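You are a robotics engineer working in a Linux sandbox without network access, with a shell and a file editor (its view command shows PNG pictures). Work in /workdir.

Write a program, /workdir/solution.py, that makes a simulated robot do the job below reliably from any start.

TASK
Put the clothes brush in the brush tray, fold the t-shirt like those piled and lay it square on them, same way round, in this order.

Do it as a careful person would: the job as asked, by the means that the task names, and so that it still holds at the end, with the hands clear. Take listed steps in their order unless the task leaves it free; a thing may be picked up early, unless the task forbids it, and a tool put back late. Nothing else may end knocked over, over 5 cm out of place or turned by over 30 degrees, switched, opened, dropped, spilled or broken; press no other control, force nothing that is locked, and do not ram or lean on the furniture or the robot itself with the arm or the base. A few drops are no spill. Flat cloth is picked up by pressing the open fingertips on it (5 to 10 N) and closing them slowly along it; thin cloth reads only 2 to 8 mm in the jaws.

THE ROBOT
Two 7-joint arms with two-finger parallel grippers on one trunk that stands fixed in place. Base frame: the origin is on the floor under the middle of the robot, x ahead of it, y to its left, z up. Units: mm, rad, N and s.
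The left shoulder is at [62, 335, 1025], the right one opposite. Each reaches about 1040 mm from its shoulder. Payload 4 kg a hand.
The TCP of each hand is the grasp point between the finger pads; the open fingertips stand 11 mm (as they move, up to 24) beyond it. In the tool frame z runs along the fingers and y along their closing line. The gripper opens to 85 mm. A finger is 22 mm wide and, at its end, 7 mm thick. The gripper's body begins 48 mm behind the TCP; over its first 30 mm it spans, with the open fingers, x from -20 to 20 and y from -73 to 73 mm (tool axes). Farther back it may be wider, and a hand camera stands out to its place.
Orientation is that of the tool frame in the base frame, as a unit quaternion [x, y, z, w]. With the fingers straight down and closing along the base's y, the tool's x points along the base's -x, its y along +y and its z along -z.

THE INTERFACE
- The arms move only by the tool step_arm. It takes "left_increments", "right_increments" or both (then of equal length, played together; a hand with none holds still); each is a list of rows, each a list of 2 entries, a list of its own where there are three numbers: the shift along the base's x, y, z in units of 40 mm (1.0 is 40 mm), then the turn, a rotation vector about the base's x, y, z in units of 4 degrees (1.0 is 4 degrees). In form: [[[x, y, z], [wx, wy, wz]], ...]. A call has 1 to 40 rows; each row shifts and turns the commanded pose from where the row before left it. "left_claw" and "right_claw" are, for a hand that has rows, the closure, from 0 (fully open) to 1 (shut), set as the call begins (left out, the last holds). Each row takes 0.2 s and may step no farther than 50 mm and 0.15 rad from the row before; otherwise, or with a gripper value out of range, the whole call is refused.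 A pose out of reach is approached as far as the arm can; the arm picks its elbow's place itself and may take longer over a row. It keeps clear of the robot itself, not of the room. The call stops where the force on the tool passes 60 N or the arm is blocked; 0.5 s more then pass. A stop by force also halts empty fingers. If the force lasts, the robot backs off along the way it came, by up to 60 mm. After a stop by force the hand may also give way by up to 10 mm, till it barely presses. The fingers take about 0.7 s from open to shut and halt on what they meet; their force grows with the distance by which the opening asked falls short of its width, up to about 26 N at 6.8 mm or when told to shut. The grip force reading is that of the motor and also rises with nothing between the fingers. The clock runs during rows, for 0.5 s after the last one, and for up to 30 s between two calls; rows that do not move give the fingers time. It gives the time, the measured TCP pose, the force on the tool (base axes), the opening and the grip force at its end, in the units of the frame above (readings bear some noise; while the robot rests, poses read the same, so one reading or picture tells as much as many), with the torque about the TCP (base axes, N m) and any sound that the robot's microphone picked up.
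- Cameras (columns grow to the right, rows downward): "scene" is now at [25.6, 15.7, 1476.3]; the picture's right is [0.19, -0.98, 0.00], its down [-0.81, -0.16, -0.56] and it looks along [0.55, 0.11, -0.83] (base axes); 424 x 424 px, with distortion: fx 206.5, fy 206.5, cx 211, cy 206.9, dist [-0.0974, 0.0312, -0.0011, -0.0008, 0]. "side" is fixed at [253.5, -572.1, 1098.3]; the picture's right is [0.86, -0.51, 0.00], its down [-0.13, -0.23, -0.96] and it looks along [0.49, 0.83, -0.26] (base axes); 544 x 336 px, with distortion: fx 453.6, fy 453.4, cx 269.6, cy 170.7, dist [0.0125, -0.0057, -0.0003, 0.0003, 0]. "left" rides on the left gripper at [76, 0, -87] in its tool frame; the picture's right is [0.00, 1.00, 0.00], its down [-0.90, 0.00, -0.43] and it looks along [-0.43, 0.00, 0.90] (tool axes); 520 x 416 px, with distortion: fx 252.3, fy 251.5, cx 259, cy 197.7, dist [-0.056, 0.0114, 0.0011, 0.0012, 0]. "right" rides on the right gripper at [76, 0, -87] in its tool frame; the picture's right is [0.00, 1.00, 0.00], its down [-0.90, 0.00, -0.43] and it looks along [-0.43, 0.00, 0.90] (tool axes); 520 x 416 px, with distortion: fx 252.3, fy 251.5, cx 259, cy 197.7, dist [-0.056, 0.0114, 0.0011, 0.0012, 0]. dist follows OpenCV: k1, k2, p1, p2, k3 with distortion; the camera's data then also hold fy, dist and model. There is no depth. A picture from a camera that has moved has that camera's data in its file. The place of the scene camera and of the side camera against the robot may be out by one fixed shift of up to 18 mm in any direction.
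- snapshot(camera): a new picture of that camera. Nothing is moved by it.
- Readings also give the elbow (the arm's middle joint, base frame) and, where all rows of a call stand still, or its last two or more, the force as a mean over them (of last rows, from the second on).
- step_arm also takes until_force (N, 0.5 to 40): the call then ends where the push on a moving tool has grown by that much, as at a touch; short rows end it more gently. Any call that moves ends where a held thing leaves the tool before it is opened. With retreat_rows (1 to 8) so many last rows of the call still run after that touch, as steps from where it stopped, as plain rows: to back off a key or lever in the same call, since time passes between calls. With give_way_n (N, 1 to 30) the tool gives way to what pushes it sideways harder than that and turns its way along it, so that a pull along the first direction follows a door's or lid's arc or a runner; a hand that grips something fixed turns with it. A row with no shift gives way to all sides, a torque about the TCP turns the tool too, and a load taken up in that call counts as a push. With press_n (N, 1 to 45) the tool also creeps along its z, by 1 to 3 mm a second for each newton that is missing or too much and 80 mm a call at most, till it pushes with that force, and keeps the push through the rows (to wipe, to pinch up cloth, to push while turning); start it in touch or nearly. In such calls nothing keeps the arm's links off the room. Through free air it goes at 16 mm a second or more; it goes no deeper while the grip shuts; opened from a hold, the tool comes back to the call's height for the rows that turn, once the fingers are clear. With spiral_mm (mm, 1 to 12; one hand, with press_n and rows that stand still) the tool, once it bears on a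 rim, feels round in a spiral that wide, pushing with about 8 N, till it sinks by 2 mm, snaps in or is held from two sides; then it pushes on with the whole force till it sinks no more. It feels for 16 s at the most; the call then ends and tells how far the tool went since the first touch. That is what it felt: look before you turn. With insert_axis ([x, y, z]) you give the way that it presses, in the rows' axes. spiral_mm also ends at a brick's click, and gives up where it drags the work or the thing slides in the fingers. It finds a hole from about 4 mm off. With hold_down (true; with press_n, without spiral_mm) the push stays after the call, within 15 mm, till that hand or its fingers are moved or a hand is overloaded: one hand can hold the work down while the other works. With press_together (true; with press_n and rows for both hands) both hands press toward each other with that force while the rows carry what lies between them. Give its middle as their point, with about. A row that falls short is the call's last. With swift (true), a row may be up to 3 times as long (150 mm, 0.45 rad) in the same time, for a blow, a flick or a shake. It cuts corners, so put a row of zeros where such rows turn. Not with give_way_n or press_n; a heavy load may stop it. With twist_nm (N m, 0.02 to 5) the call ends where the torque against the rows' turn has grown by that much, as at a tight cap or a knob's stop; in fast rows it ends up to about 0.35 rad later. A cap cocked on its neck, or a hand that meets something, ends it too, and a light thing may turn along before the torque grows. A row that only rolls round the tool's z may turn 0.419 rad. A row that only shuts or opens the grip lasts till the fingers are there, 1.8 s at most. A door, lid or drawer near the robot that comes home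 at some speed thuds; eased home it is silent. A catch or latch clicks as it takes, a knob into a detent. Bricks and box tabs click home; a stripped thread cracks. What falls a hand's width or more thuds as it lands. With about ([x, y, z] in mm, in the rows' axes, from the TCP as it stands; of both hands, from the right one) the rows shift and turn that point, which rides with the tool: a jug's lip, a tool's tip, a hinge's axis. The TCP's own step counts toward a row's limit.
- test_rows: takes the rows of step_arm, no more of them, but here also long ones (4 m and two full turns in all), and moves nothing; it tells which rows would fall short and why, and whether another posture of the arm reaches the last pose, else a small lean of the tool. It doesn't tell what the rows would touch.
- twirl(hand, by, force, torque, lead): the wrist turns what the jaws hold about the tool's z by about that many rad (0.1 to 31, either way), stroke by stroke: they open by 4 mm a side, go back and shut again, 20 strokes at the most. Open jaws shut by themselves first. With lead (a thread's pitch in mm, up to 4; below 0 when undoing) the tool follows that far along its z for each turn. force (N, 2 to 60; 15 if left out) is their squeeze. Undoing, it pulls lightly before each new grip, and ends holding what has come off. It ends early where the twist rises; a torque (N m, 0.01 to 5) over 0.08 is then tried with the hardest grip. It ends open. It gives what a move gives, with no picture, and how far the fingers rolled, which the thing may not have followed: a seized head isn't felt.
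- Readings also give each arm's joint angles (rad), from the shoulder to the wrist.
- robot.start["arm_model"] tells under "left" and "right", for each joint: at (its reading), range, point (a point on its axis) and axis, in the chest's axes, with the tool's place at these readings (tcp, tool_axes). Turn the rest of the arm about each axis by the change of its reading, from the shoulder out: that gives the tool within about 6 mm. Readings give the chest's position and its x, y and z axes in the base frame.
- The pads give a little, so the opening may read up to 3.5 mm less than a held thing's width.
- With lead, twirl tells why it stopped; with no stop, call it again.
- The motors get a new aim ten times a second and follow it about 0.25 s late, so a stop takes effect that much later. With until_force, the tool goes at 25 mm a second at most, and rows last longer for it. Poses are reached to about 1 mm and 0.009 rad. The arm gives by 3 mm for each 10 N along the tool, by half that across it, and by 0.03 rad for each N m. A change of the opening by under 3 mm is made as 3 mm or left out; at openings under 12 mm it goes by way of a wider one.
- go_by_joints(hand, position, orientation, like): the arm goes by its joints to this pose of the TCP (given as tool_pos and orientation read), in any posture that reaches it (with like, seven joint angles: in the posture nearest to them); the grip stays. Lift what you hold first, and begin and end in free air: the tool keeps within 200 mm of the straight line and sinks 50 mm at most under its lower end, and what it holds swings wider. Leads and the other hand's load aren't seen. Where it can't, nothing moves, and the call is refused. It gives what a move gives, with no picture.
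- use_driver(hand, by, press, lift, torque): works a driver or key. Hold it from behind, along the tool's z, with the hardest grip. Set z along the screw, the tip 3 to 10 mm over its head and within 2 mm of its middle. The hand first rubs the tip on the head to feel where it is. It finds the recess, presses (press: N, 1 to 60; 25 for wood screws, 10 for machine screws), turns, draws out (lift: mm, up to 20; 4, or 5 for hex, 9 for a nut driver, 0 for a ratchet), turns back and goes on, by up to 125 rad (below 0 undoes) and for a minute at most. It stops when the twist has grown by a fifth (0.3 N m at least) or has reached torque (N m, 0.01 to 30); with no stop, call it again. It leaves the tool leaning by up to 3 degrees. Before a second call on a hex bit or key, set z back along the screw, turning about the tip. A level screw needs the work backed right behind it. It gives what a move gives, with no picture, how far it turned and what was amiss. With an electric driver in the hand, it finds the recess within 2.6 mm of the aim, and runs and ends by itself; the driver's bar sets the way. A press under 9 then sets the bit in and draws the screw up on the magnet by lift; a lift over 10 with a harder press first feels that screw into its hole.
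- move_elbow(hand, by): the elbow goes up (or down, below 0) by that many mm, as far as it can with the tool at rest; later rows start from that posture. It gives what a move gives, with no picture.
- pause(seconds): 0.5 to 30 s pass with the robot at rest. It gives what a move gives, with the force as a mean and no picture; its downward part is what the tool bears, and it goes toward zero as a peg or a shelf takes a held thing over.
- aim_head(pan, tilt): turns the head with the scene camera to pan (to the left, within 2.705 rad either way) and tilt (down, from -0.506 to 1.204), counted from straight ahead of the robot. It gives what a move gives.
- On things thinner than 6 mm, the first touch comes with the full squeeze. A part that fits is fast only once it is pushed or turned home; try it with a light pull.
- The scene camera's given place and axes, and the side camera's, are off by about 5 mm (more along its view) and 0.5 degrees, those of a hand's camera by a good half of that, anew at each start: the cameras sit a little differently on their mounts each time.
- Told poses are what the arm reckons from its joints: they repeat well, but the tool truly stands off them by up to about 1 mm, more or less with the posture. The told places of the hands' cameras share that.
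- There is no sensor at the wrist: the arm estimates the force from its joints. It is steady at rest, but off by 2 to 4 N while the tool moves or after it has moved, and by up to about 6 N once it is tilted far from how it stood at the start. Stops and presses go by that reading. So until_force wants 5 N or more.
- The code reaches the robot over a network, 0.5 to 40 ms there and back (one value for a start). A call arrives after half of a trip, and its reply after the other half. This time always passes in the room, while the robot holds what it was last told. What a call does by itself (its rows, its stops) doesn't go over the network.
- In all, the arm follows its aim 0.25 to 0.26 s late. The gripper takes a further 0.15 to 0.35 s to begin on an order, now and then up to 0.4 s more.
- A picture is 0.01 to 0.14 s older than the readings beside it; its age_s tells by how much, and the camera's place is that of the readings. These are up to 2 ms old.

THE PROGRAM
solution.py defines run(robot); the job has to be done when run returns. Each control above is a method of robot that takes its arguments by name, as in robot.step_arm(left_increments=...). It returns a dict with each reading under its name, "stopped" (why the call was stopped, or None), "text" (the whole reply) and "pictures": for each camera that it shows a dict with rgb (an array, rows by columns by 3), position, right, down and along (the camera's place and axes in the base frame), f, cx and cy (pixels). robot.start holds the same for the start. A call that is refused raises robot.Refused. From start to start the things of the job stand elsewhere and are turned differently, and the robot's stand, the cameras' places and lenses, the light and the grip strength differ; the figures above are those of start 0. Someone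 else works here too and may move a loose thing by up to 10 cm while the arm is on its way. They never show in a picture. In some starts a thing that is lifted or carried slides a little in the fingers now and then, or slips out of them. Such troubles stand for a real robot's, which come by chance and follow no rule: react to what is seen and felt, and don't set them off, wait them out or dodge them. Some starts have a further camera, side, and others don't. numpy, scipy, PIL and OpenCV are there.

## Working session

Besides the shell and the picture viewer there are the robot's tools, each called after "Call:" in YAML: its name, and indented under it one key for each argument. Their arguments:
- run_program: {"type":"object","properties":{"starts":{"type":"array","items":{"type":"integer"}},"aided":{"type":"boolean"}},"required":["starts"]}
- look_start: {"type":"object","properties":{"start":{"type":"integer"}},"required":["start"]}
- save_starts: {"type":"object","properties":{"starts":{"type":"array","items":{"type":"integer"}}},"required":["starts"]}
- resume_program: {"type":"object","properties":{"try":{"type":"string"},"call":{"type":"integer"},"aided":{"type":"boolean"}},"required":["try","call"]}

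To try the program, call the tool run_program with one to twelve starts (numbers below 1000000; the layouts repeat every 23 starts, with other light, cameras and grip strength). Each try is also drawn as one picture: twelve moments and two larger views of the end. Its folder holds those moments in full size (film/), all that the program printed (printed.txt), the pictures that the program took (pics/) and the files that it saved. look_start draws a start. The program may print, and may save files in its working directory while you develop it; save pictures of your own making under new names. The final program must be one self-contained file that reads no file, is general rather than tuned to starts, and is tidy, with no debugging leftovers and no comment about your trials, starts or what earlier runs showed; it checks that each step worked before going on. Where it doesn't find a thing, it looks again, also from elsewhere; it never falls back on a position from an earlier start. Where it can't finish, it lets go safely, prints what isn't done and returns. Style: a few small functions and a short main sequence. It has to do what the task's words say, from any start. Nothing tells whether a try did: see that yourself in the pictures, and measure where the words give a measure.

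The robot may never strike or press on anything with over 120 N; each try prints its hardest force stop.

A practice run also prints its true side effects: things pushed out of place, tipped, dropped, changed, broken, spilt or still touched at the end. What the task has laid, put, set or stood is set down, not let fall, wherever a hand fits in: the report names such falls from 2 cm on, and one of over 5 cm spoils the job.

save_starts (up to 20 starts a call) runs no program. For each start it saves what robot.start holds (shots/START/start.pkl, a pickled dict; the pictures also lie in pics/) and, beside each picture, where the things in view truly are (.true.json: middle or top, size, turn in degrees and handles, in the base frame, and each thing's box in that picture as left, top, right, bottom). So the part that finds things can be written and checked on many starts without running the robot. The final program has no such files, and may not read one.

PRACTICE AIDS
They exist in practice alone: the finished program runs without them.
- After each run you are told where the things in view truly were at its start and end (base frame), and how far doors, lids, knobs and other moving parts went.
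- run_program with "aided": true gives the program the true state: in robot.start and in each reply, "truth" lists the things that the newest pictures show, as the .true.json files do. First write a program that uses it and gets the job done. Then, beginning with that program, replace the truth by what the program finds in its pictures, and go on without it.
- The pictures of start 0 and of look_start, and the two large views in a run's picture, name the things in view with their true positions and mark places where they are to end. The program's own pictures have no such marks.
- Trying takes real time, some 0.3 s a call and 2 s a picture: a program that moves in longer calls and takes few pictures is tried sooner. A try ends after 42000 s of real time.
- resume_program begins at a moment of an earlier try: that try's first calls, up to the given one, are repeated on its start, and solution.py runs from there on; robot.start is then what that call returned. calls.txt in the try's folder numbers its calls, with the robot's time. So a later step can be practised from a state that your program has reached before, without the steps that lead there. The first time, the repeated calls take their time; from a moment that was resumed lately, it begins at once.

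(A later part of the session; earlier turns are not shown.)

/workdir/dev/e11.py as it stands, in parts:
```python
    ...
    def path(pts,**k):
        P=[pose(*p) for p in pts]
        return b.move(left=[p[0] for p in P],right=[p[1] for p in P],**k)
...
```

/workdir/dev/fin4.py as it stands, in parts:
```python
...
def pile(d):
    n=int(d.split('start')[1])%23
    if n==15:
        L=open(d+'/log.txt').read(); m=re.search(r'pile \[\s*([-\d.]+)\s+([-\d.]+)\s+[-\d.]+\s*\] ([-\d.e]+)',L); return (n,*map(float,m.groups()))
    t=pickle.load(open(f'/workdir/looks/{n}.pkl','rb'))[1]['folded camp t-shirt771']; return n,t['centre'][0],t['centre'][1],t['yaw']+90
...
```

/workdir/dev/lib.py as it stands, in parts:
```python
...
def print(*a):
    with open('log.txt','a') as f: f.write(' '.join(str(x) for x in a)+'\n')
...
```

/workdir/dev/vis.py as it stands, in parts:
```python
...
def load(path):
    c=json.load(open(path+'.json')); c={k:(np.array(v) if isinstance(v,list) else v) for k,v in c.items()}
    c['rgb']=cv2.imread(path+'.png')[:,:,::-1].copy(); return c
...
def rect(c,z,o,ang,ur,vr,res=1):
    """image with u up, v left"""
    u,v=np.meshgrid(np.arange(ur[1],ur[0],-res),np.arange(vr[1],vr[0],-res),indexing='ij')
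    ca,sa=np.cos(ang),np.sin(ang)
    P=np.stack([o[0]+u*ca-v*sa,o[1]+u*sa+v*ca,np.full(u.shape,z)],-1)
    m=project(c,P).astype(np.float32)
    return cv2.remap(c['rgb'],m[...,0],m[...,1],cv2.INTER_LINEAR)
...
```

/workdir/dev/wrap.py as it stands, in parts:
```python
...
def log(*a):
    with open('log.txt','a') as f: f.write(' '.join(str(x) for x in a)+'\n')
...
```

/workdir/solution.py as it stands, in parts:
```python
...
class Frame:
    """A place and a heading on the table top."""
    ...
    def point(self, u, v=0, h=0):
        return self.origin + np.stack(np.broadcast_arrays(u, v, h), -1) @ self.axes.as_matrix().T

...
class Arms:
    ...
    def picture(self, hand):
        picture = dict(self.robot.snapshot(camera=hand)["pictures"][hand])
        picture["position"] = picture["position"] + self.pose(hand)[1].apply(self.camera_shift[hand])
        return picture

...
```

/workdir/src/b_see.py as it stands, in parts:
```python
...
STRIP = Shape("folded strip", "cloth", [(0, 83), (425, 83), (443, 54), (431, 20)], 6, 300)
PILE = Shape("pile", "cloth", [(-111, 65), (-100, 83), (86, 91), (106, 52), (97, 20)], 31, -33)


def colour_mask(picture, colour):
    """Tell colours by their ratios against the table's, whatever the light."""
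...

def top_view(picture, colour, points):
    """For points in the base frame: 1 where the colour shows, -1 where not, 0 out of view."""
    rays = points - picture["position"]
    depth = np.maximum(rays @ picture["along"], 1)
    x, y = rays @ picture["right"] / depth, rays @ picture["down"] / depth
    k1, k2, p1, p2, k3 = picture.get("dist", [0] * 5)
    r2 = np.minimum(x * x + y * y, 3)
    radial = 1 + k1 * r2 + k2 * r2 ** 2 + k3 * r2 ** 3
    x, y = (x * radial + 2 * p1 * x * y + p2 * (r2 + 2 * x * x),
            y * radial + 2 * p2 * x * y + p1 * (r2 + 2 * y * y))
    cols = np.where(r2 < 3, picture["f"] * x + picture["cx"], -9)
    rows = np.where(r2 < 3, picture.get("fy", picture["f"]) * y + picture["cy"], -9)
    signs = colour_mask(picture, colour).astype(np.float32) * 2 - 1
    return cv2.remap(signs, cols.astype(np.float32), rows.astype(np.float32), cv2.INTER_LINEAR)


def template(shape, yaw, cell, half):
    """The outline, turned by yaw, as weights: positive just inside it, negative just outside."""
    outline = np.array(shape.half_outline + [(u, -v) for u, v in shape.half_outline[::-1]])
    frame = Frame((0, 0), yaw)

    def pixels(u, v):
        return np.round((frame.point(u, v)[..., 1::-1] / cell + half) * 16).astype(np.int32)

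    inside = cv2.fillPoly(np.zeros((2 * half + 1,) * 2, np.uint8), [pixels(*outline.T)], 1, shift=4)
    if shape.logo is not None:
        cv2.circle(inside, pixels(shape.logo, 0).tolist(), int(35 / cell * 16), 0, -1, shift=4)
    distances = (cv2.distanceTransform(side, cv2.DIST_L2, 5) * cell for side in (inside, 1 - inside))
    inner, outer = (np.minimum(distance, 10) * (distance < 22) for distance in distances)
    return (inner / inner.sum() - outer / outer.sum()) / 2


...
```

```bash
cd /workdir && cat dev/mk.sh dev/wrap.py dev/v1.py dev/all.sh dev/fin4.py dev/x3.py; ls tries | tail -30
```

```text
#!/bin/sh
cd /workdir; if [ -n "$1" ]; then cat src/*.py dev/wrap.py dev/$1 > solution.py; else cat src/*.py > solution.py; fi; python3 -c "import solution"; wc -l solution.py


# ======== dev wrapper
import time as _t, sys as _s
_T0=_t.time(); _G={}
def log(*a):
    with open('log.txt','a') as f: f.write(' '.join(str(x) for x in a)+'\n')
class _Robot:
    def __init__(s,r): s._r=r; s.start=r.start; s.Refused=r.Refused; s.note(r.start)
    def note(s,L):
        for t in L.get('truth',[]):
            if t['name']=='clothes brush': _G['brush']=Frame(t['centre'],t['yaw'])
            if t['name']=='brush tray': _G['tray']=Frame(t.get('centre',t.get('top')),t['yaw'])
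            if t['name'].startswith('folded') and t['centre'][2]>760: _G['pile']=Frame(t['centre'],t['yaw']+90)
            if 'own_corners' in t:
                c=np.array(t['own_corners']); o=(c[0]+c[1])/2; d=np.array(t['neck'])-o; _G['t-shirt']=_G['folded strip']=Frame(o,np.degrees(np.arctan2(d[1],d[0]))); _G['cloth']=t
    def __getattr__(s,name):
        def call(**k):
            f=_s._getframe(1); tag=[]
            while f and f.f_code.co_name!='run':
                if f.f_code.co_name not in('move','carry'): tag.append(f.f_code.co_name)
                f=f.f_back
            if _G.get('dry') and 'press_n' in k: del k['press_n']
            try: L=getattr(s._r,name)(**k)
            except s.Refused as e: log('REFUSED',name,e); raise
            s.note(L)
            if name=='snapshot':
                log('snap',k['camera'],*tag[:3]); _G['pic']=L['pictures'][k['camera']]
                if 'cloth' in _G and 'pile' in _G and _G['cloth']['lies_open']<0.9:
                    t=_G['cloth']; log('   truth',*[(q,np.round(_G['pile'].local(np.array(t[q]))).astype(int).tolist()) for q in ('own_corners','neck','centre')],t['top_z'],t['lies_open'])
                    if 'check_pile' in tag: log('FINAL',t)
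                return L
            hs=[h for h in HANDS if h+'_increments' in k or k.get('hand')==h]
            log('/'.join(tag[:2]),'t=%.1f'%L['time'],'wall=%d'%(_t.time()-_T0),(L['stopped'] or '')[:90],*[f"| {h[0]} {L[h+'_tool_pos']} F{L[h+'_ft_force']} w{L[h+'_grip_width']} g{L[h+'_grip_force']} q{np.round(L[h+'_joint angles'],1).tolist()}" for h in hs])
            if 'short' in L['text']: log('SHORT',L['text'].split('\n')[-1][:200])
            return L
        return call
_bm=best_match
def best_match(picture,shape,centre,reach,yaws,cell):
    sc,f=_bm(picture,shape,centre,reach,yaws,cell)
    if cell==1:
        T=_G.get(shape.name)
        log('  see',shape.name,round(sc,2),f.origin[:2].round(),round(f.yaw,1),*(['err',T.local(f.origin)[:2].round(1),round(f.yaw-T.yaw,1)] if T else []))
        if shape.name=='folded strip' and sc>0.6:
            us=np.arange(-30,480); vs=np.arange(-130,131); m=top_view(picture,'cloth',f.point(us[:,None],vs,6))>0
            E={u:(int(vs[m[u+30]].max()),int(vs[m[u+30]].min())) for u in (20,80,150,220,280,340,390) if m[u+30].any()}
            W=~m[295:365,75:185]
            log('  STRIP w',[a-b for a,b in E.values()],'mid',[(a+b)/2 for a,b in E.values()],'u',us[m.sum(1)>80][0],us[m.sum(1)>5][-1],'logo',round(np.nonzero(W)[1].mean()-55,1),*(['flaps',f.local(np.array(_G['cloth']['own_corners']+[_G['cloth']['neck']])).round().astype(int).tolist(),_G['cloth']['top_z']] if 'cloth' in _G else []))
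    return sc,f
_fp=fold_onto_pile
def fold_onto_pile(arms,strip,pile):
    log('pile',pile.origin,pile.yaw); log('shift',arms.camera_shift); return _fp(arms,strip,pile)
_fw=follow_pile
def follow_pile(p,a,b):
    q=_fw(p,a,b); log('follow',q.distance(p)); return q
_sm=smooth_top
def smooth_top(arms,pile):
    arms.look_from('left',close_view('left',PILE,pile,pile.yaw)); _sm(arms,pile); arms.picture('right')
def dry():
    """keep the hands off the cloth"""
    global holds_cloth,on_side_fold,on_cross_fold,find,smooth_top
    _G['dry']=True; holds_cloth=lambda *a:True
    a,b,c=on_side_fold,on_cross_fold,find
    on_side_fold=lambda P:a([(f,(s[0],max(s[1],45)),(h[0],max(h[1],45)),t) for f,s,h,t in P])
    on_cross_fold=lambda p,y,h,tilt=0:b(p,y,max(h,90 if tilt else 45),tilt)
    def find(arms,hand,shape,near=None):
        if shape is not STRIP: return c(arms,hand,shape,near)
        arms.move({hand:[close_view(hand,shape,near,near.yaw)]}); return near
    smooth_top=lambda *a:None
_run=run
_FS={(223.4, 211.0, 197.7): 3, (189.7, 211.0, 197.7): 56, (233.7, 211.0, 197.7): 64, (207.9, 211.0, 197.7): 54, (181.4, 211.0, 197.7): 23, (203.6, 211.0, 197.7): 33, (213.2, 211.0, 197.7): 8, (207.1, 211.0, 197.7): 21, (195.1, 211.0, 197.7): 5, (177.2, 211.0, 197.7): 17, (198.6, 211.0, 197.7): 46, (229.2, 211.0, 197.7): 9, (190.5, 211.0, 197.7): 2, (237.7, 211.0, 197.7): 68, (239.7, 211.0, 197.7): 57, (184.6, 211.0, 197.7): 11, (224.3, 211.0, 197.7): 13, (205.0, 211.0, 197.7): 6, (180.6, 211.0, 197.7): 14, (246.2, 211.0, 197.7): 19, (210.8, 211.0, 197.7): 65, (189.0, 211.0, 197.7): 60, (188.6, 211.0, 197.7): 51, (244.5, 211.0, 197.7): 41, (207.4, 211.0, 197.7): 7, (206.5, 211.0, 197.7): 0, (231.1, 211.0, 197.7): 31, (176.7, 211.0, 197.7): 44, (204.8, 211.0, 197.7): 22, (227.6, 211.0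, 197.7): 20, (191.9, 211.0, 197.7): 10, (220.3, 211.0, 197.7): 18, (219.0, 211.0, 197.7): 15, (215.7, 211.0, 197.7): 45, (208.3, 211.0, 197.7): 37, (241.4, 211.0, 197.7): 12, (182.0, 211.0, 197.7): 1, (227.8, 211.0, 197.7): 4, (209.2, 211.0, 197.7): 38, (186.6, 211.0, 197.7): 28, (198.7, 211.0, 197.7): 34}
def run(robot):
    P=robot.start['pictures']; n=_FS.get((P['scene']['f'],P['scene']['cx'],P['left']['cy']),-1)
    if n==1 and robot.start['left_tool_pos'][0]>520: n=16
    r=_Robot(robot); variant(n); _run(r)
def variant(n):
    log('variant',n,'-')
#!/bin/sh
cd /workdir; date; R=$(ls runs | tail -1 | cut -c1-3); D=$(for n in "$@"; do echo runs/${R}_start$n; done); dev/rep.sh $D | sed 's/see pile \([0-9.]*\).*/\1/; s/^runs.//; s/ *truth own_corners,/   /'; python3 dev/fin4.py pics/f.png 6 1 $D
import sys,glob,re,numpy as np,cv2,os,pickle
sys.path.insert(0,'dev'); from vis import *
# fin4 out cols k dirs : last k left pictures of each, rectified on the true pile
def pile(d):
    n=int(d.split('start')[1])%23
    if n==15:
        L=open(d+'/log.txt').read(); m=re.search(r'pile \[\s*([-\d.]+)\s+([-\d.]+)\s+[-\d.]+\s*\] ([-\d.e]+)',L); return (n,*map(float,m.groups()))
    t=pickle.load(open(f'/workdir/looks/{n}.pkl','rb'))[1]['folded camp t-shirt771']; return n,t['centre'][0],t['centre'][1],t['yaw']+90
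if __name__=='__main__':
  out=sys.argv[1]; cols=int(sys.argv[2]); K=int(sys.argv[3]); ims=[]
  for d in sys.argv[4:]:
    n,x,y,a=pile(d); v=re.search(r'variant \d+ (.*)',open(d+'/log.txt').read()) if os.path.exists(d+'/log.txt') else None
    for f in sorted(glob.glob(d+'/pics/*_left.png'))[-K:]:
        c=load(f[:-4]); im=rect(c,797,(x,y),np.radians(a),(-150,160),(-133,133),1.0)[...,::-1].copy()
        cv2.rectangle(im,(int(133-94.5),int(160-114.5)),(int(133+94.5),int(160+114.5)),(0,255,0),1)
        cv2.putText(im,d[5:].replace('start','')+' L%d '%n+(v.group(1).replace(' ','') if v else ''),(4,14),0,0.42,(255,255,255),1)
        ims.append(im)
  while len(ims)%cols: ims.append(ims[0]*0)
  cv2.imwrite(out,np.vstack([np.hstack(ims[i:i+cols]) for i in range(0,len(ims),cols)]))
def tr(tag,F):
    t=_G['cloth']; log('  T',tag,F.local(np.array(t['own_corners']+[t['neck'],t['centre']])).round().astype(int).tolist())
def run(robot):
    r=_Robot(robot); arms=Arms(r); shirt=Frame((515,116.5),8)
    middle = Frame(shirt.point(115), shirt.yaw + 62)
    strip = Frame(middle.point(-224), middle.yaw)
    carry(arms, on_side_fold(over_side_fold(shirt.toward(strip, k), 60 + 300 * k, -40 * k, -24 * k) for k in np.arange(1,9) / 8), step=48); arms.robot.snapshot(camera='side'); tr('top',strip)
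    L=[((-125,338),(-125,335),-22),((-40,245),(-45,240),-12),((150,160),(134,160),10),((90,165),(90,160),10),((60,133),(65,128),10),((17, 60), (16, 59), 0), ((-54, 12), (-53, 12), 0)]
    for part in (L[:2],L[2:3],L[3:5],L[5:]):
        carry(arms, on_side_fold([(strip, *place) for place in part], stretch=2), step=28); arms.robot.snapshot(camera='side'); tr('lay',strip)
    arms.grip(HANDS, 25)
    arms.move(on_side_fold([over_side_fold(strip, 20, 4, -5), over_side_fold(strip, 120, -11, -20)],2), step=30)
    arms.move({"left": [close_view("left", STRIP, strip, strip.yaw)],
               "right": [hand_pose(Frame((560, -170), 62), 0, 0, 290, lean=70)]},
              opening=FULL_OPENING, checked=False)
    find(arms,'left',STRIP,strip)ls: cannot access 'tries': No such file or directory
```

```bash
cd /workdir && ls runs | tail -14; cat dev/rep.sh; python3 dev/fin4.py pics/f.png 6 1 $(ls -d runs/039_start*); dev/rep.sh $(ls -d runs/039_start*) | cut -c1-260
```

```text
037_start65
038_start65
039_start14
039_start19
039_start31
039_start34
039_start37
039_start38
039_start41
039_start42
039_start46
039_start56
039_start65
039_start8
#!/bin/sh
for d in "$@"; do echo "$d $(grep -h variant $d/log.txt | cut -c9-) $(grep -h STRIP $d/log.txt | tail -1 | sed 's/ mid \[[^]]*\]//; s/, /,/g') pinch $(grep -h '^grip/pinch_middle' $d/log.txt | tail -1 | grep -o ' w[0-9][0-9.]*') $(cat $d/printed.txt)"; echo "      $(grep -h '^   truth' $d/log.txt | tail -1 | sed "s/, /,/g; s/[()']//g") $(grep -h 'see pile' $d/log.txt | tail -1)"; done
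runs/039_start14 14 -   STRIP w [156,161,164,166,166,168,168] u -1 479 logo 2.2 flaps [[6,-7,2],[5,-13,2],[349,66,5],[339,-76,1],[431,-1,2]] 762.0 pinch  w7.5 
         truth own_corners,[[77,8,57],[80,-5,59],[23,55,55],[12,-70,46]] neck,[92,-27,54] centre,[-16,-4,54] 815.0 0.25   see pile 0.82 [655. 518.] 3.5 err [-3.3 -3.8] -0.5
runs/039_start19 19 -   STRIP w [162,162,164,167,163,167,162] u 3 479 logo 4.1 flaps [[5,0,2],[4,-19,2],[346,54,8],[346,-74,1],[429,13,2]] 766.0 pinch  w9.2 
         truth own_corners,[[78,-15,64],[94,-28,57],[14,50,55],[16,-74,49]] neck,[94,7,59] centre,[-15,-1,55] 813.0 0.25   see pile 0.87 [680. 545.] 31.5 err [-2.2  0.2] -0.5
runs/039_start31 31 -   STRIP w [156,155,163,168,165,166,167] u 3 441 logo 3.7 flaps [[12,-9,1],[1,-15,4],[347,65,11],[344,-79,1],[431,-1,2]] 763.0 pinch  w7.4 
         truth own_corners,[[79,-13,58],[92,-15,60],[16,58,60],[13,-80,45]] neck,[93,-12,62] centre,[-15,-3,55] 813.0 0.24   see pile 0.89 [672. 614.] -10.0 err [-3.5 -3.6] -1.0
runs/039_start34 34 -   STRIP w [162,163,166,166,165,167,167] u 1 479 logo 1.0 flaps [[2,3,2],[7,-12,2],[351,53,6],[341,-74,1],[428,10,2]] 763.0 pinch  w8.0 
         truth own_corners,[[87,15,56],[91,-12,57],[13,63,55],[21,-69,53]] neck,[93,7,57] centre,[-13,0,54] 810.0 0.25   see pile 0.83 [626. 506.] -10.0 err [-3.7 -1.9] 3.0
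runs/039_start37 37 -   STRIP w [160,160,161,165,165,169,169] u -2 479 logo 2.1 flaps [[6,-11,2],[-2,-18,2],[344,37,5],[348,-77,1],[427,-7,2]] 765.0 pinch  w8.4 
         truth own_corners,[[94,4,48],[105,0,57],[7,48,61],[41,-56,51]] neck,[94,26,70] centre,[-7,3,55] 818.0 0.24   see pile 0.77 [659. 526.] 7.0 err [1.3 3.9] 3.0
runs/039_start38 38 -   STRIP w [169,171,173,173,172,173,175] u 1 441 logo 1.8 flaps [[7,13,2],[2,-27,2],[347,63,5],[347,-64,1],[431,-3,2]] 762.0 pinch  w6.7 
         truth own_corners,[[105,4,56],[105,-21,52],[23,61,60],[26,-62,51]] neck,[103,-9,55] centre,[-2,0,55] 814.0 0.26   see pile 0.77 [723. 647.] 18.5 err [ 7.9 -1.8] -1.5
runs/039_start41 41 -   STRIP w [163,167,167,170,169,171,172] u 2 438 logo 1.7 flaps [[5,4,2],[0,-27,2],[348,60,5],[346,-68,1],[429,-6,2]] 762.0 pinch  w7.2 
         truth own_corners,[[73,-16,53],[81,-14,52],[17,50,60],[15,-75,49]] neck,[89,-26,55] centre,[-14,-8,56] 817.0 0.25   see pile 0.84 [684. 607.] -23.0 err [-3.1 -8.7] -2.0
runs/039_start42 21 -   STRIP w [161,166,169,171,172,175,177] u -6 445 logo -0.6 flaps [[4,4,2],[3,-10,2],[345,65,5],[341,-74,1],[429,-1,2]] 761.0 pinch  w7.3 
         truth own_corners,[[92,17,52],[89,-16,57],[24,58,61],[19,-71,48]] neck,[98,-14,57] centre,[-10,-2,55] 815.0 0.25   see pile 0.76 [686. 544.] 31.5 err [ 2.3 -3.8] -0.5
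runs/039_start46 46 -   STRIP w [172,169,169,170,167,172,172] u -1 479 logo 0.5 flaps [[3,3,2],[3,-30,1],[347,64,5],[341,-72,1],[432,-2,2]] 762.0 pinch  w7.2 
         truth own_corners,[[103,15,60],[101,-31,55],[11,67,57],[24,-61,49]] neck,[95,6,73] centre,[-8,2,54] 815.0 0.25   see pile 0.8 [539. 634.] 1.5 err [1. 3.] 1.5
runs/039_start56 56 -   STRIP w [162,164,169,172,167,170,166] u 2 479 logo 3.9 flaps [[6,1,2],[0,-17,2],[342,64,10],[340,-78,1],[429,-2,2]] 762.0 pinch  w8.2 
         truth own_corners,[[92,4,53],[92,-14,52],[0,78,59],[26,-59,53]] neck,[90,25,56] centre,[-14,6,54] 812.0 0.25   see pile 0.8 [558. 703.] 10.0 err [-4.   8.5] 3.0
runs/039_start65 65 -   STRIP w [166,167,167,171,169,173,172] u -4 479 logo 3.9 flaps [[3,3,2],[4,-20,2],[346,63,5],[340,-73,1],[430,1,2]] 761.0 pinch  w8.1 
         truth own_corners,[[91,14,64],[94,-8,52],[14,71,54],[27,-61,49]] neck,[100,12,70] centre,[-9,6,55] 817.0 0.25   see pile 0.76 [683. 552.] 31.5 err [4.  4.6] -0.5
runs/039_start8 8 -   STRIP w [168,169,173,174,171,174,174] u -5 445 logo 3.7 flaps [[6,-2,2],[5,-20,2],[346,64,5],[344,-72,1],[431,1,2]] 761.0 pinch  w8.1 
         truth own_corners,[[92,-9,53],[111,-46,53],[8,64,58],[24,-67,48]] neck,[95,5,66] centre,[-8,0,56] 820.0 0.24   see pile 0.79 [680. 616.] -8.5 err [ 4.1 -0.4] 0.5
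```

View /workdir/pics/f.png

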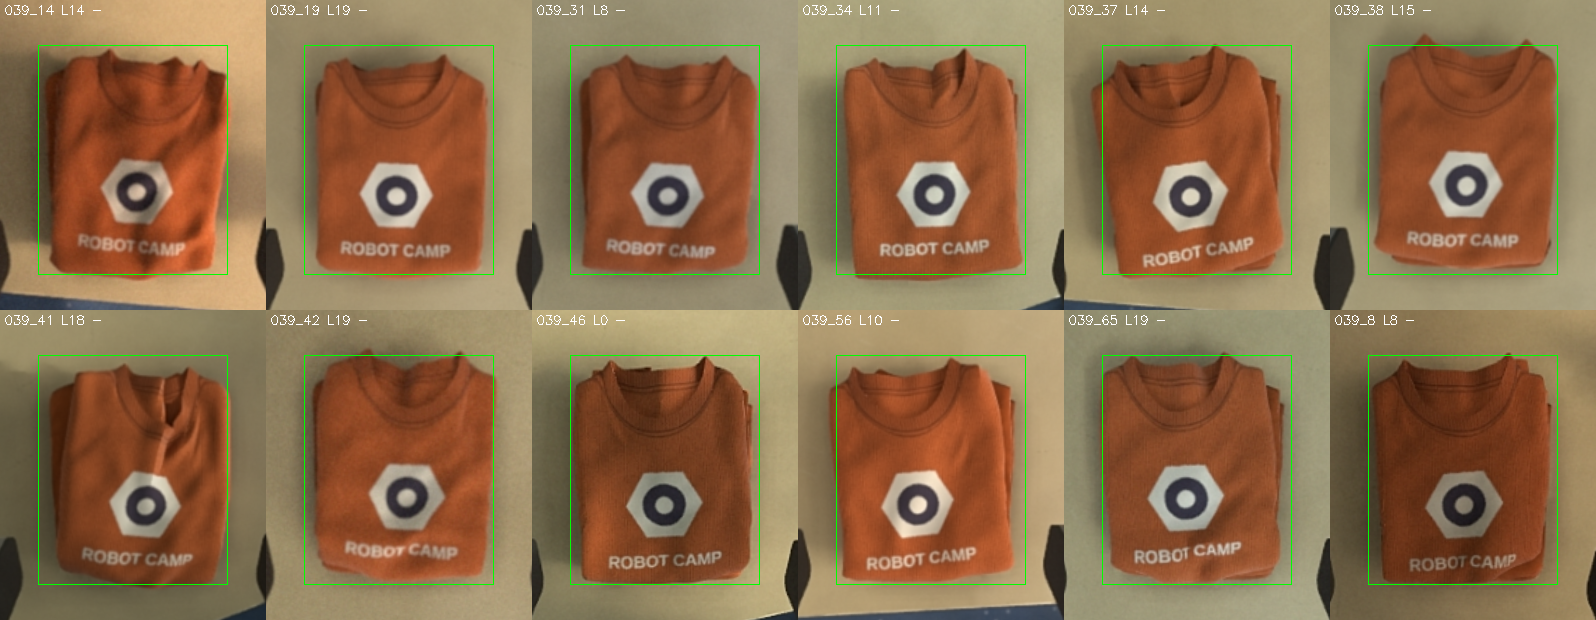

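```bash
cd /workdir && python3 dev/fin4.py pics/f.png 6 2 runs/039_start{14,37,41,56,42,65,34,46,8}; grep -n "snap\|smooth\|pat_down" runs/039_start37/log.txt | tail -14 | cut -c1-220; tail -22 runs/039_start37/calls.txt | cut -c1-150; cat dev/vis.py
```

```text
84:snap right picture fold_onto_pile fold_onto_pile
87:snap left picture look_from find
106:snap right picture fold_onto_pile fold_onto_pile
113:look_from/smooth_top t=148.7 wall=2101  | l [598.5, 520.0, 1041.0] F[-0.1, -0.5, -0.3] w85.1 g0.1 q[-0.9, 0.4, -0.6, 1.6, 0.1, 0.7, 0.2]
114:snap left picture look_from smooth_top
116:smooth_top/smooth_top t=151.5 wall=2122  | l [707.9, 528.5, 820.4] F[2.3, 0.2, 1.8] w23.5 g0.2 q[-0.4, 1.1, -0.4, 0.7, 0.3, 1.3, 0.1]
117:smooth_top/smooth_top t=152.9 wall=2161  | l [708.0, 528.4, 817.7] F[-0.2, 1.3, 0.4] w44.4 g0.0 q[-0.4, 1.1, -0.4, 0.7, 0.3, 1.3, 0.1]
118:smooth_top/smooth_top t=154.4 wall=2199  | l [708.2, 528.5, 813.6] F[-1.0, 2.0, 0.8] w65.1 g0.1 q[-0.4, 1.1, -0.4, 0.7, 0.3, 1.3, 0.1]
119:smooth_top/smooth_top t=156.6 wall=2264  | l [708.4, 528.7, 806.6] F[-0.8, 1.0, 1.7] w85.1 g0.0 q[-0.4, 1.1, -0.4, 0.8, 0.3, 1.3, 0.1]
120:smooth_top/smooth_top t=157.8 wall=2290  | l [707.7, 528.1, 893.1] F[-1.7, 0.4, -0.5] w85.1 g0.2 q[-0.4, 1.1, -0.4, 0.6, 0.4, 1.5, 0.1]
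121:pat_down/smooth_top t=166.4 wall=2393  | l [587.1, 518.7, 815.8] F[-1.1, 3.2, 2.8] w32.3 g0.5 q[-0.7, 0.9, -0.6, 1.4, 0.6, 1.0, 1.4]
122:pat_down/smooth_top t=172.3 wall=2488  | l [723.8, 457.5, 865.9] F[0.0, 1.3, 0.2] w31.9 g0.2 q[-0.3, 1.1, -0.6, 0.7, 0.5, 1.5, 1.5]
123:snap right picture smooth_top
126:snap left picture look_from check_pile
73 124.7 s step_arm
74 125.8 s step_arm
75 128.3 s step_arm
76 131.4 s step_arm
77 137.1 s step_arm
78 137.2 s snapshot
79 139.5 s step_arm
80 140.8 s step_arm
81 142.6 s step_arm
82 145.6 s step_arm
83 148.7 s step_arm
84 148.8 s snapshot
85 151.5 s step_arm
86 152.9 s step_arm
87 154.4 s step_arm
88 156.6 s step_arm
89 157.8 s step_arm
90 166.4 s step_arm
91 172.3 s step_arm
92 172.4 s snapshot
93 175.5 s step_arm
94 175.5 s snapshot
import numpy as np, cv2, json
def load(path):
    c=json.load(open(path+'.json')); c={k:(np.array(v) if isinstance(v,list) else v) for k,v in c.items()}
    c['rgb']=cv2.imread(path+'.png')[:,:,::-1].copy(); return c
def project(c,P):
    d=np.asarray(P,float)-c['position']; z=d@c['along']; x=d@c['right']/z; y=d@c['down']/z
    k1,k2,p1,p2,k3=c['dist']; r=x*x+y*y; g=1+k1*r+k2*r*r+k3*r**3
    u=c['f']*(x*g+2*p1*x*y+p2*(r+2*x*x))+c['cx']; v=c['fy']*(y*g+p1*(r+2*y*y)+2*p2*x*y)+c['cy']
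    bad=(z<1)|(r>3)
    return np.stack([np.where(bad,-1e3,u),np.where(bad,-1e3,v)],-1)
def rect(c,z,o,ang,ur,vr,res=1):
    """image with u up, v left"""
    u,v=np.meshgrid(np.arange(ur[1],ur[0],-res),np.arange(vr[1],vr[0],-res),indexing='ij')
    ca,sa=np.cos(ang),np.sin(ang)
    P=np.stack([o[0]+u*ca-v*sa,o[1]+u*sa+v*ca,np.full(u.shape,z)],-1)
    m=project(c,P).astype(np.float32)
    return cv2.remap(c['rgb'],m[...,0],m[...,1],cv2.INTER_LINEAR)
def grid(im,ur,vr,res=1,step=50):
    im=im[:,:,::-1].copy(); ov=im.copy()
    for u in range(int(np.ceil(ur[0]/step))*step,int(ur[1]),step):
        r=int((ur[1]-u)/res); cv2.line(ov,(0,r),(im.shape[1],r),(255,255,255),1); cv2.putText(im,str(u),(2,r-2),0,0.35,(0,255,255),1)
    for v in range(int(np.ceil(vr[0]/step))*step,int(vr[1]),step):
        r=int((vr[1]-v)/res); cv2.line(ov,(r,0),(r,im.shape[0]),(255,255,255),1); cv2.putText(im,str(v),(r+2,10),0,0.35,(0,255,255),1)
    return cv2.addWeighted(im,0.8,ov,0.2,0)
```

View /workdir/pics/f.png

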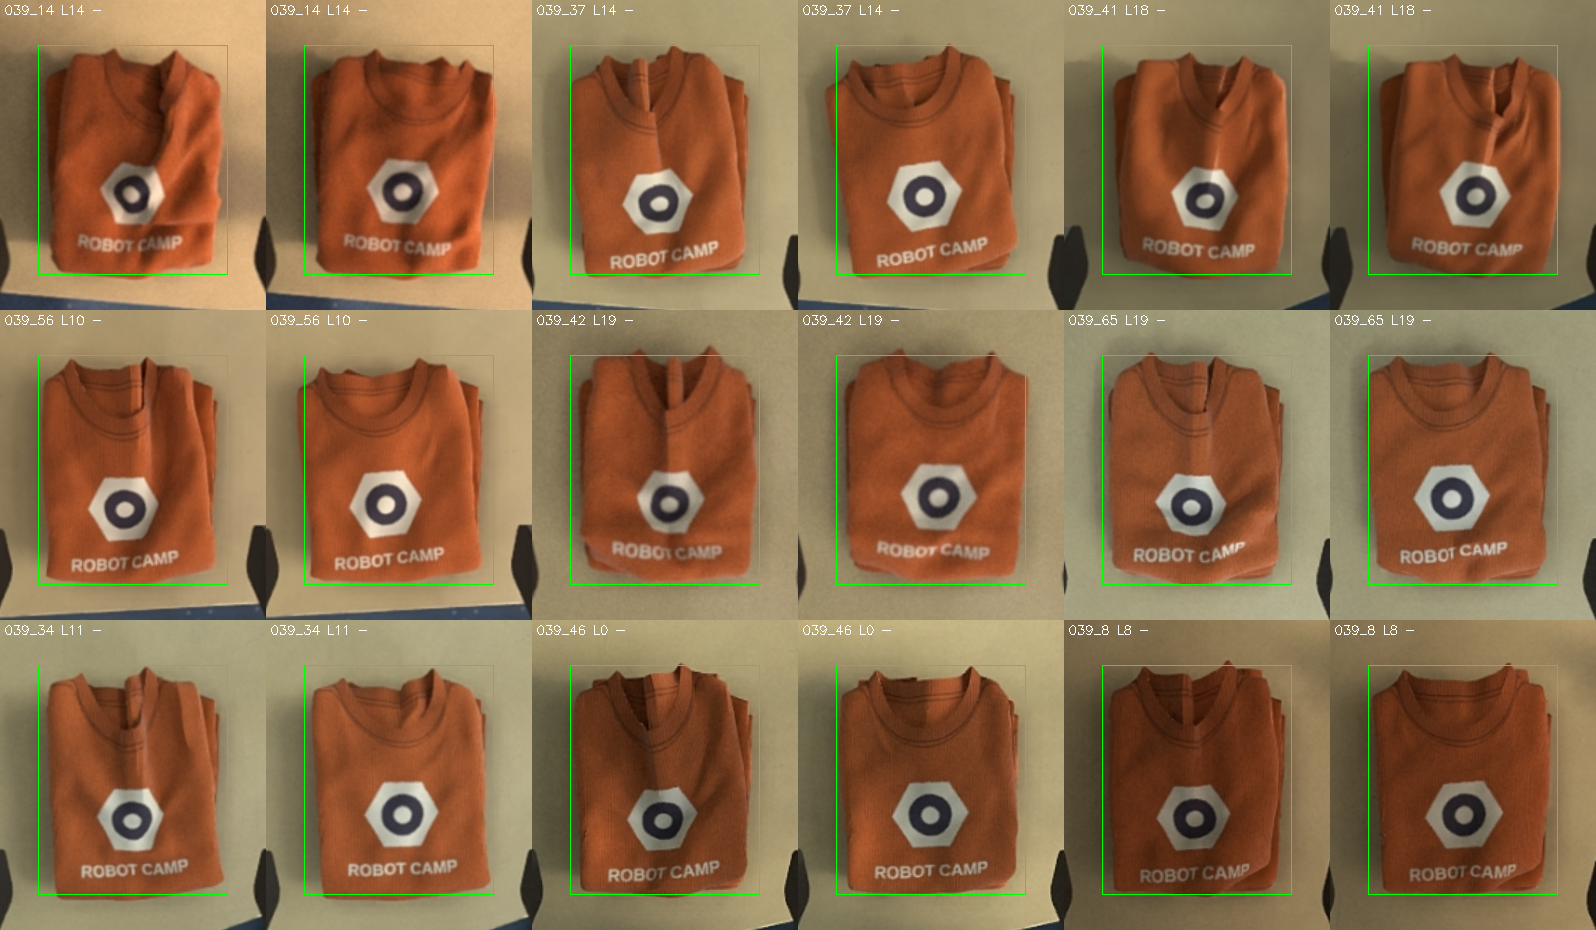

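```bash
cd /workdir && cat > dev/col.py <<'E'
import sys,glob,re,numpy as np,cv2
sys.path.insert(0,'dev'); from vis import *; from fin4 import pile
ims=[]
for n in (14,37,41,56,42,8):
    d=f'runs/039_start{n}'; _,x,y,a=pile(d)
    for f in sorted(glob.glob(d+'/pics/*_left.png'))[-2:]:
        c=load(f[:-4]); im=rect(c,799,(x,y),np.radians(a),(-10,130),(-110,110),1.0)
        L=np.log(im.astype(np.float32).sum(-1)+12)
        D=cv2.GaussianBlur(L,(0,0),1.2)-cv2.GaussianBlur(L,(0,0),3.5)
        ims.append(cv2.resize(np.clip(128+D*2500,0,255).astype(np.uint8),None,fx=1.7,fy=1.7))
cv2.imwrite('pics/c.png',np.vstack([np.hstack(ims[i:i+4]) for i in range(0,12,4)]))
E
python3 dev/col.py
```

```text
(no output)
```

View /workdir/pics/c.png

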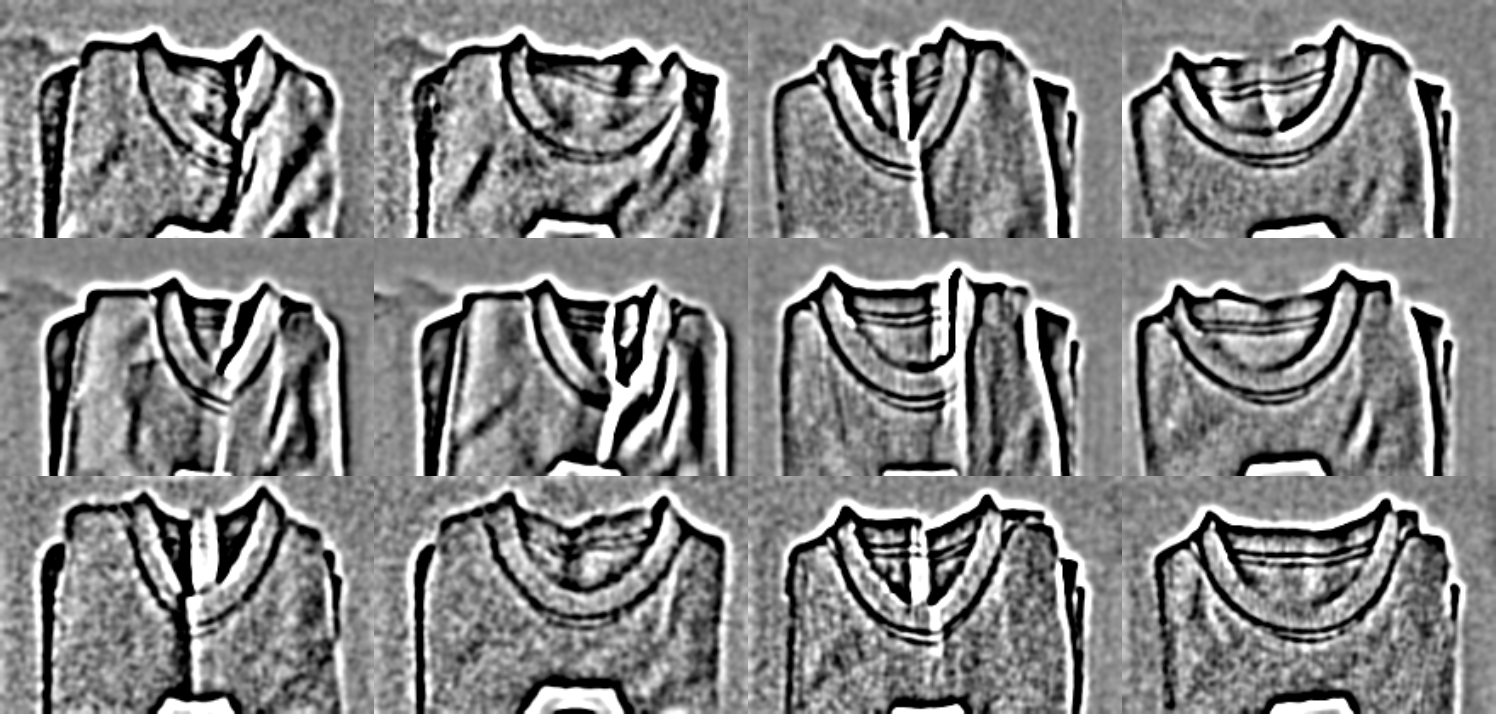

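```bash
cd /workdir && cat > dev/col2.py <<'E'
import sys,glob,re,numpy as np,cv2,os
sys.path.insert(0,'dev'); sys.path.insert(0,'.'); from vis import *; from fin4 import pile
# mean high-pass picture of collars, aligned on the true neck
acc=[]
for d in sorted(glob.glob('runs/03[0-9]_start*')):
    if not os.path.exists(d+'/log.txt'): continue
    L=open(d+'/log.txt').read()
    if 'FINAL' not in L: continue
    u,v,h=map(int,re.findall(r"'neck', \[(-?\d+), (-?\d+), (-?\d+)\]",L)[-1])
    if abs(v)>13 or h>62: continue
    _,x,y,a=pile(d); f=sorted(glob.glob(d+'/pics/*_left.png'))[-1]
    c=load(f[:-4]); im=rect(c,797,(x,y),np.radians(a),(u-90,u+30),(v-90,v+90),1.0)
    G=np.log(im.astype(np.float32).sum(-1)+12)
    acc.append(np.clip(cv2.GaussianBlur(G,(0,0),1.2)-cv2.GaussianBlur(G,(0,0),3.5),-.03,.03))
print(len(acc))
M=np.mean(acc,0)
for it in range(3):
    out=[]
    for A in acc:
        _,_,_,(c,r)=cv2.minMaxLoc(cv2.matchTemplate(A,M[30:100,25:155],cv2.TM_CCORR))
        out.append(np.roll(A,(30-r,25-c),(0,1)))
    M=np.mean(out,0); M=(M+M[:,::-1])/2
im=cv2.cvtColor(cv2.resize(np.clip(128+M*5000,0,255).astype(np.uint8),None,fx=6,fy=6),cv2.COLOR_GRAY2BGR)
for k in range(0,180,10): cv2.line(im,(k*6,0),(k*6,720),(0,160,0) if k!=90 else (0,0,255),1)
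for k in range(0,120,10): cv2.line(im,(0,k*6),(1080,k*6),(0,160,0) if k!=30 else (0,0,255),1)
cv2.imwrite('pics/c.png',im)
E
python3 dev/col2.py
```

```text
8
```

View /workdir/pics/c.png

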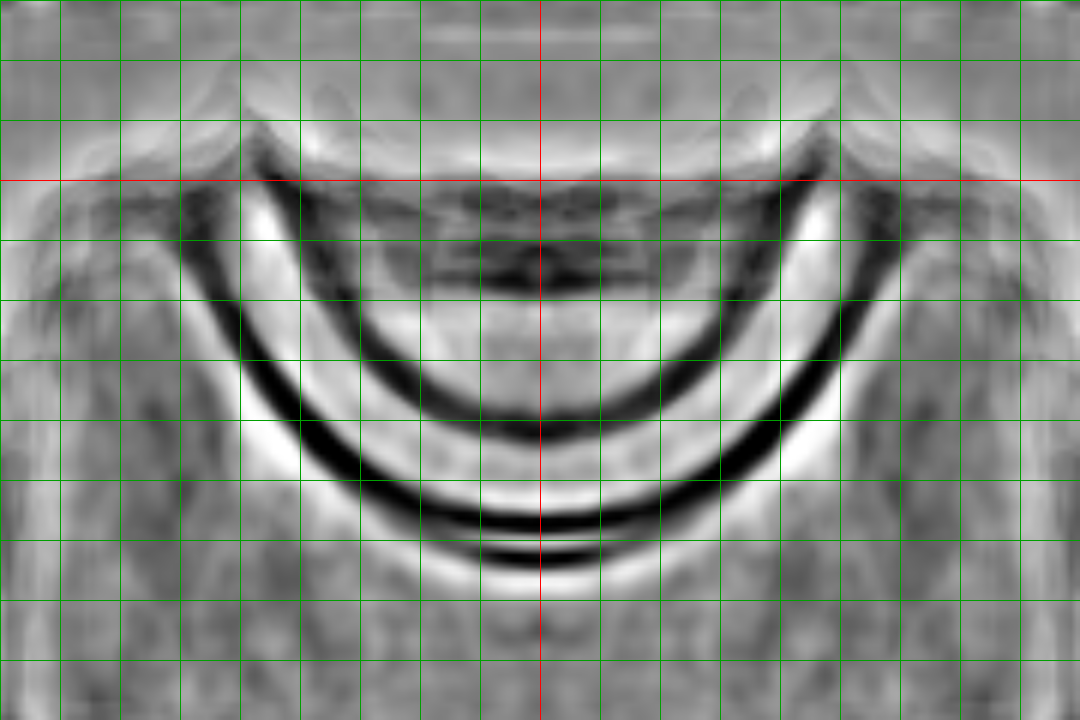

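```bash
cd /workdir && python3 - <<'E'
s=open('src/b_see.py').read()
old=s[s.index('def top_view'):s.index('def template')]
new='''def sample(picture, image, points):
    """What an image made from the picture holds at points in the base frame; 0 out of view."""
    rays = points - picture["position"]
    depth = np.maximum(rays @ picture["along"], 1)
    x, y = rays @ picture["right"] / depth, rays @ picture["down"] / depth
    k1, k2, p1, p2, k3 = picture.get("dist", [0] * 5)
    r2 = np.minimum(x * x + y * y, 3)
    radial = 1 + k1 * r2 + k2 * r2 ** 2 + k3 * r2 ** 3
    x, y = (x * radial + 2 * p1 * x * y + p2 * (r2 + 2 * x * x),
            y * radial + 2 * p2 * x * y + p1 * (r2 + 2 * y * y))
    cols = np.where(r2 < 3, picture["f"] * x + picture["cx"], -9)
    rows = np.where(r2 < 3, picture.get("fy", picture["f"]) * y + picture["cy"], -9)
    return cv2.remap(image, cols.astype(np.float32), rows.astype(np.float32), cv2.INTER_LINEAR)


def top_view(picture, colour, points):
    """For points in the base frame: 1 where the colour shows, -1 where not, 0 out of view."""
    return sample(picture, colour_mask(picture, colour).astype(np.float32) * 2 - 1, points)


'''
s=s.replace(old,new)
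s=s.rstrip('\n')+'''


def fine_lines(image):
    return cv2.GaussianBlur(image, (0, 0), 1.3) - cv2.GaussianBlur(image, (0, 0), 3.5)


def collar_halves(picture, pile):
    """The v of the neck's middle as the collar's left and right half each give it.

    The collar shows as two dark arcs. With a pleat between its halves, they overlap.
    """
    us, vs = np.arange(-5, 126), np.arange(-125, 126)
    level = np.log(picture["rgb"].sum(-1, dtype=np.float32) + 12)
    lines = fine_lines(sample(picture, level, pile.point(us[:, None], vs, TOP_HEIGHT))).clip(-0.02, 0.02)
    du, dv = np.mgrid[-70:1, -70:71]
    radius = np.hypot(du, dv)
    arcs = -fine_lines(np.float32((abs(radius - 58.5) < 1.5) + 0.6 * (abs(radius - 42) < 1.5)))
    left, right = (cv2.matchTemplate(lines, arcs * (side * dv > 8) * (du < -12), cv2.TM_CCORR) for side in (1, -1))
    row = np.argmax(left.max(1) + right.max(1))
    return vs[70 + left[row].argmax()], vs[70 + right[row].argmax()]


'''
open('src/b_see.py','w').write(s)
s=open('src/b_see.py').read().replace('''31, -33)
''','''31, -33)
TOP_HEIGHT = 57         # of the pile with the t-shirt on it
''')
open('src/b_see.py','w').write(s)
E
dev/mk.sh v1.py; cat > dev/col3.py <<'E'
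import sys,glob,re,numpy as np,cv2,os
sys.path.insert(0,'dev'); sys.path.insert(0,'.'); from vis import *; from fin4 import pile
import solution as S
ims=[]; K=int(sys.argv[1])
for d in sys.argv[2:]:
    _,x,y,a=pile(d)
    for f in sorted(glob.glob(d+'/pics/*_left.png'))[-K:]:
        c=load(f[:-4]); im=rect(c,797,(x,y),np.radians(a),(-10,130),(-110,110),1.0)[...,::-1].copy()
        l,r=S.collar_halves(c,S.Frame((x,y),a))[:2]
        for v,col in ((l+55,(0,255,0)),(r-55,(255,255,0))): cv2.line(im,(int(110-v),20),(int(110-v),70),col,1)
        cv2.putText(im,d[5:].replace('start','')+' mid %d pleat %d'%((l+r)/2,r-l),(4,12),0,0.42,(0,0,0),1)
        ims.append(im)
while len(ims)%6: ims.append(ims[0]*0)
cv2.imwrite('pics/c.png',np.vstack([np.hstack(ims[i:i+6]) for i in range(0,len(ims),6)]))
E
python3 dev/col3.py 2 runs/039_start* $(ls -d runs/03[3-5]_start* | head -12); ls runs | cut -c1-3 | uniq -c | tail -12 | tr '\n' ' '
```

```text
618 solution.py
     12 027       6 028       1 029       1 030      10 032      12 033      12 034       1 035      12 036       1 037       1 038      12 039 
```

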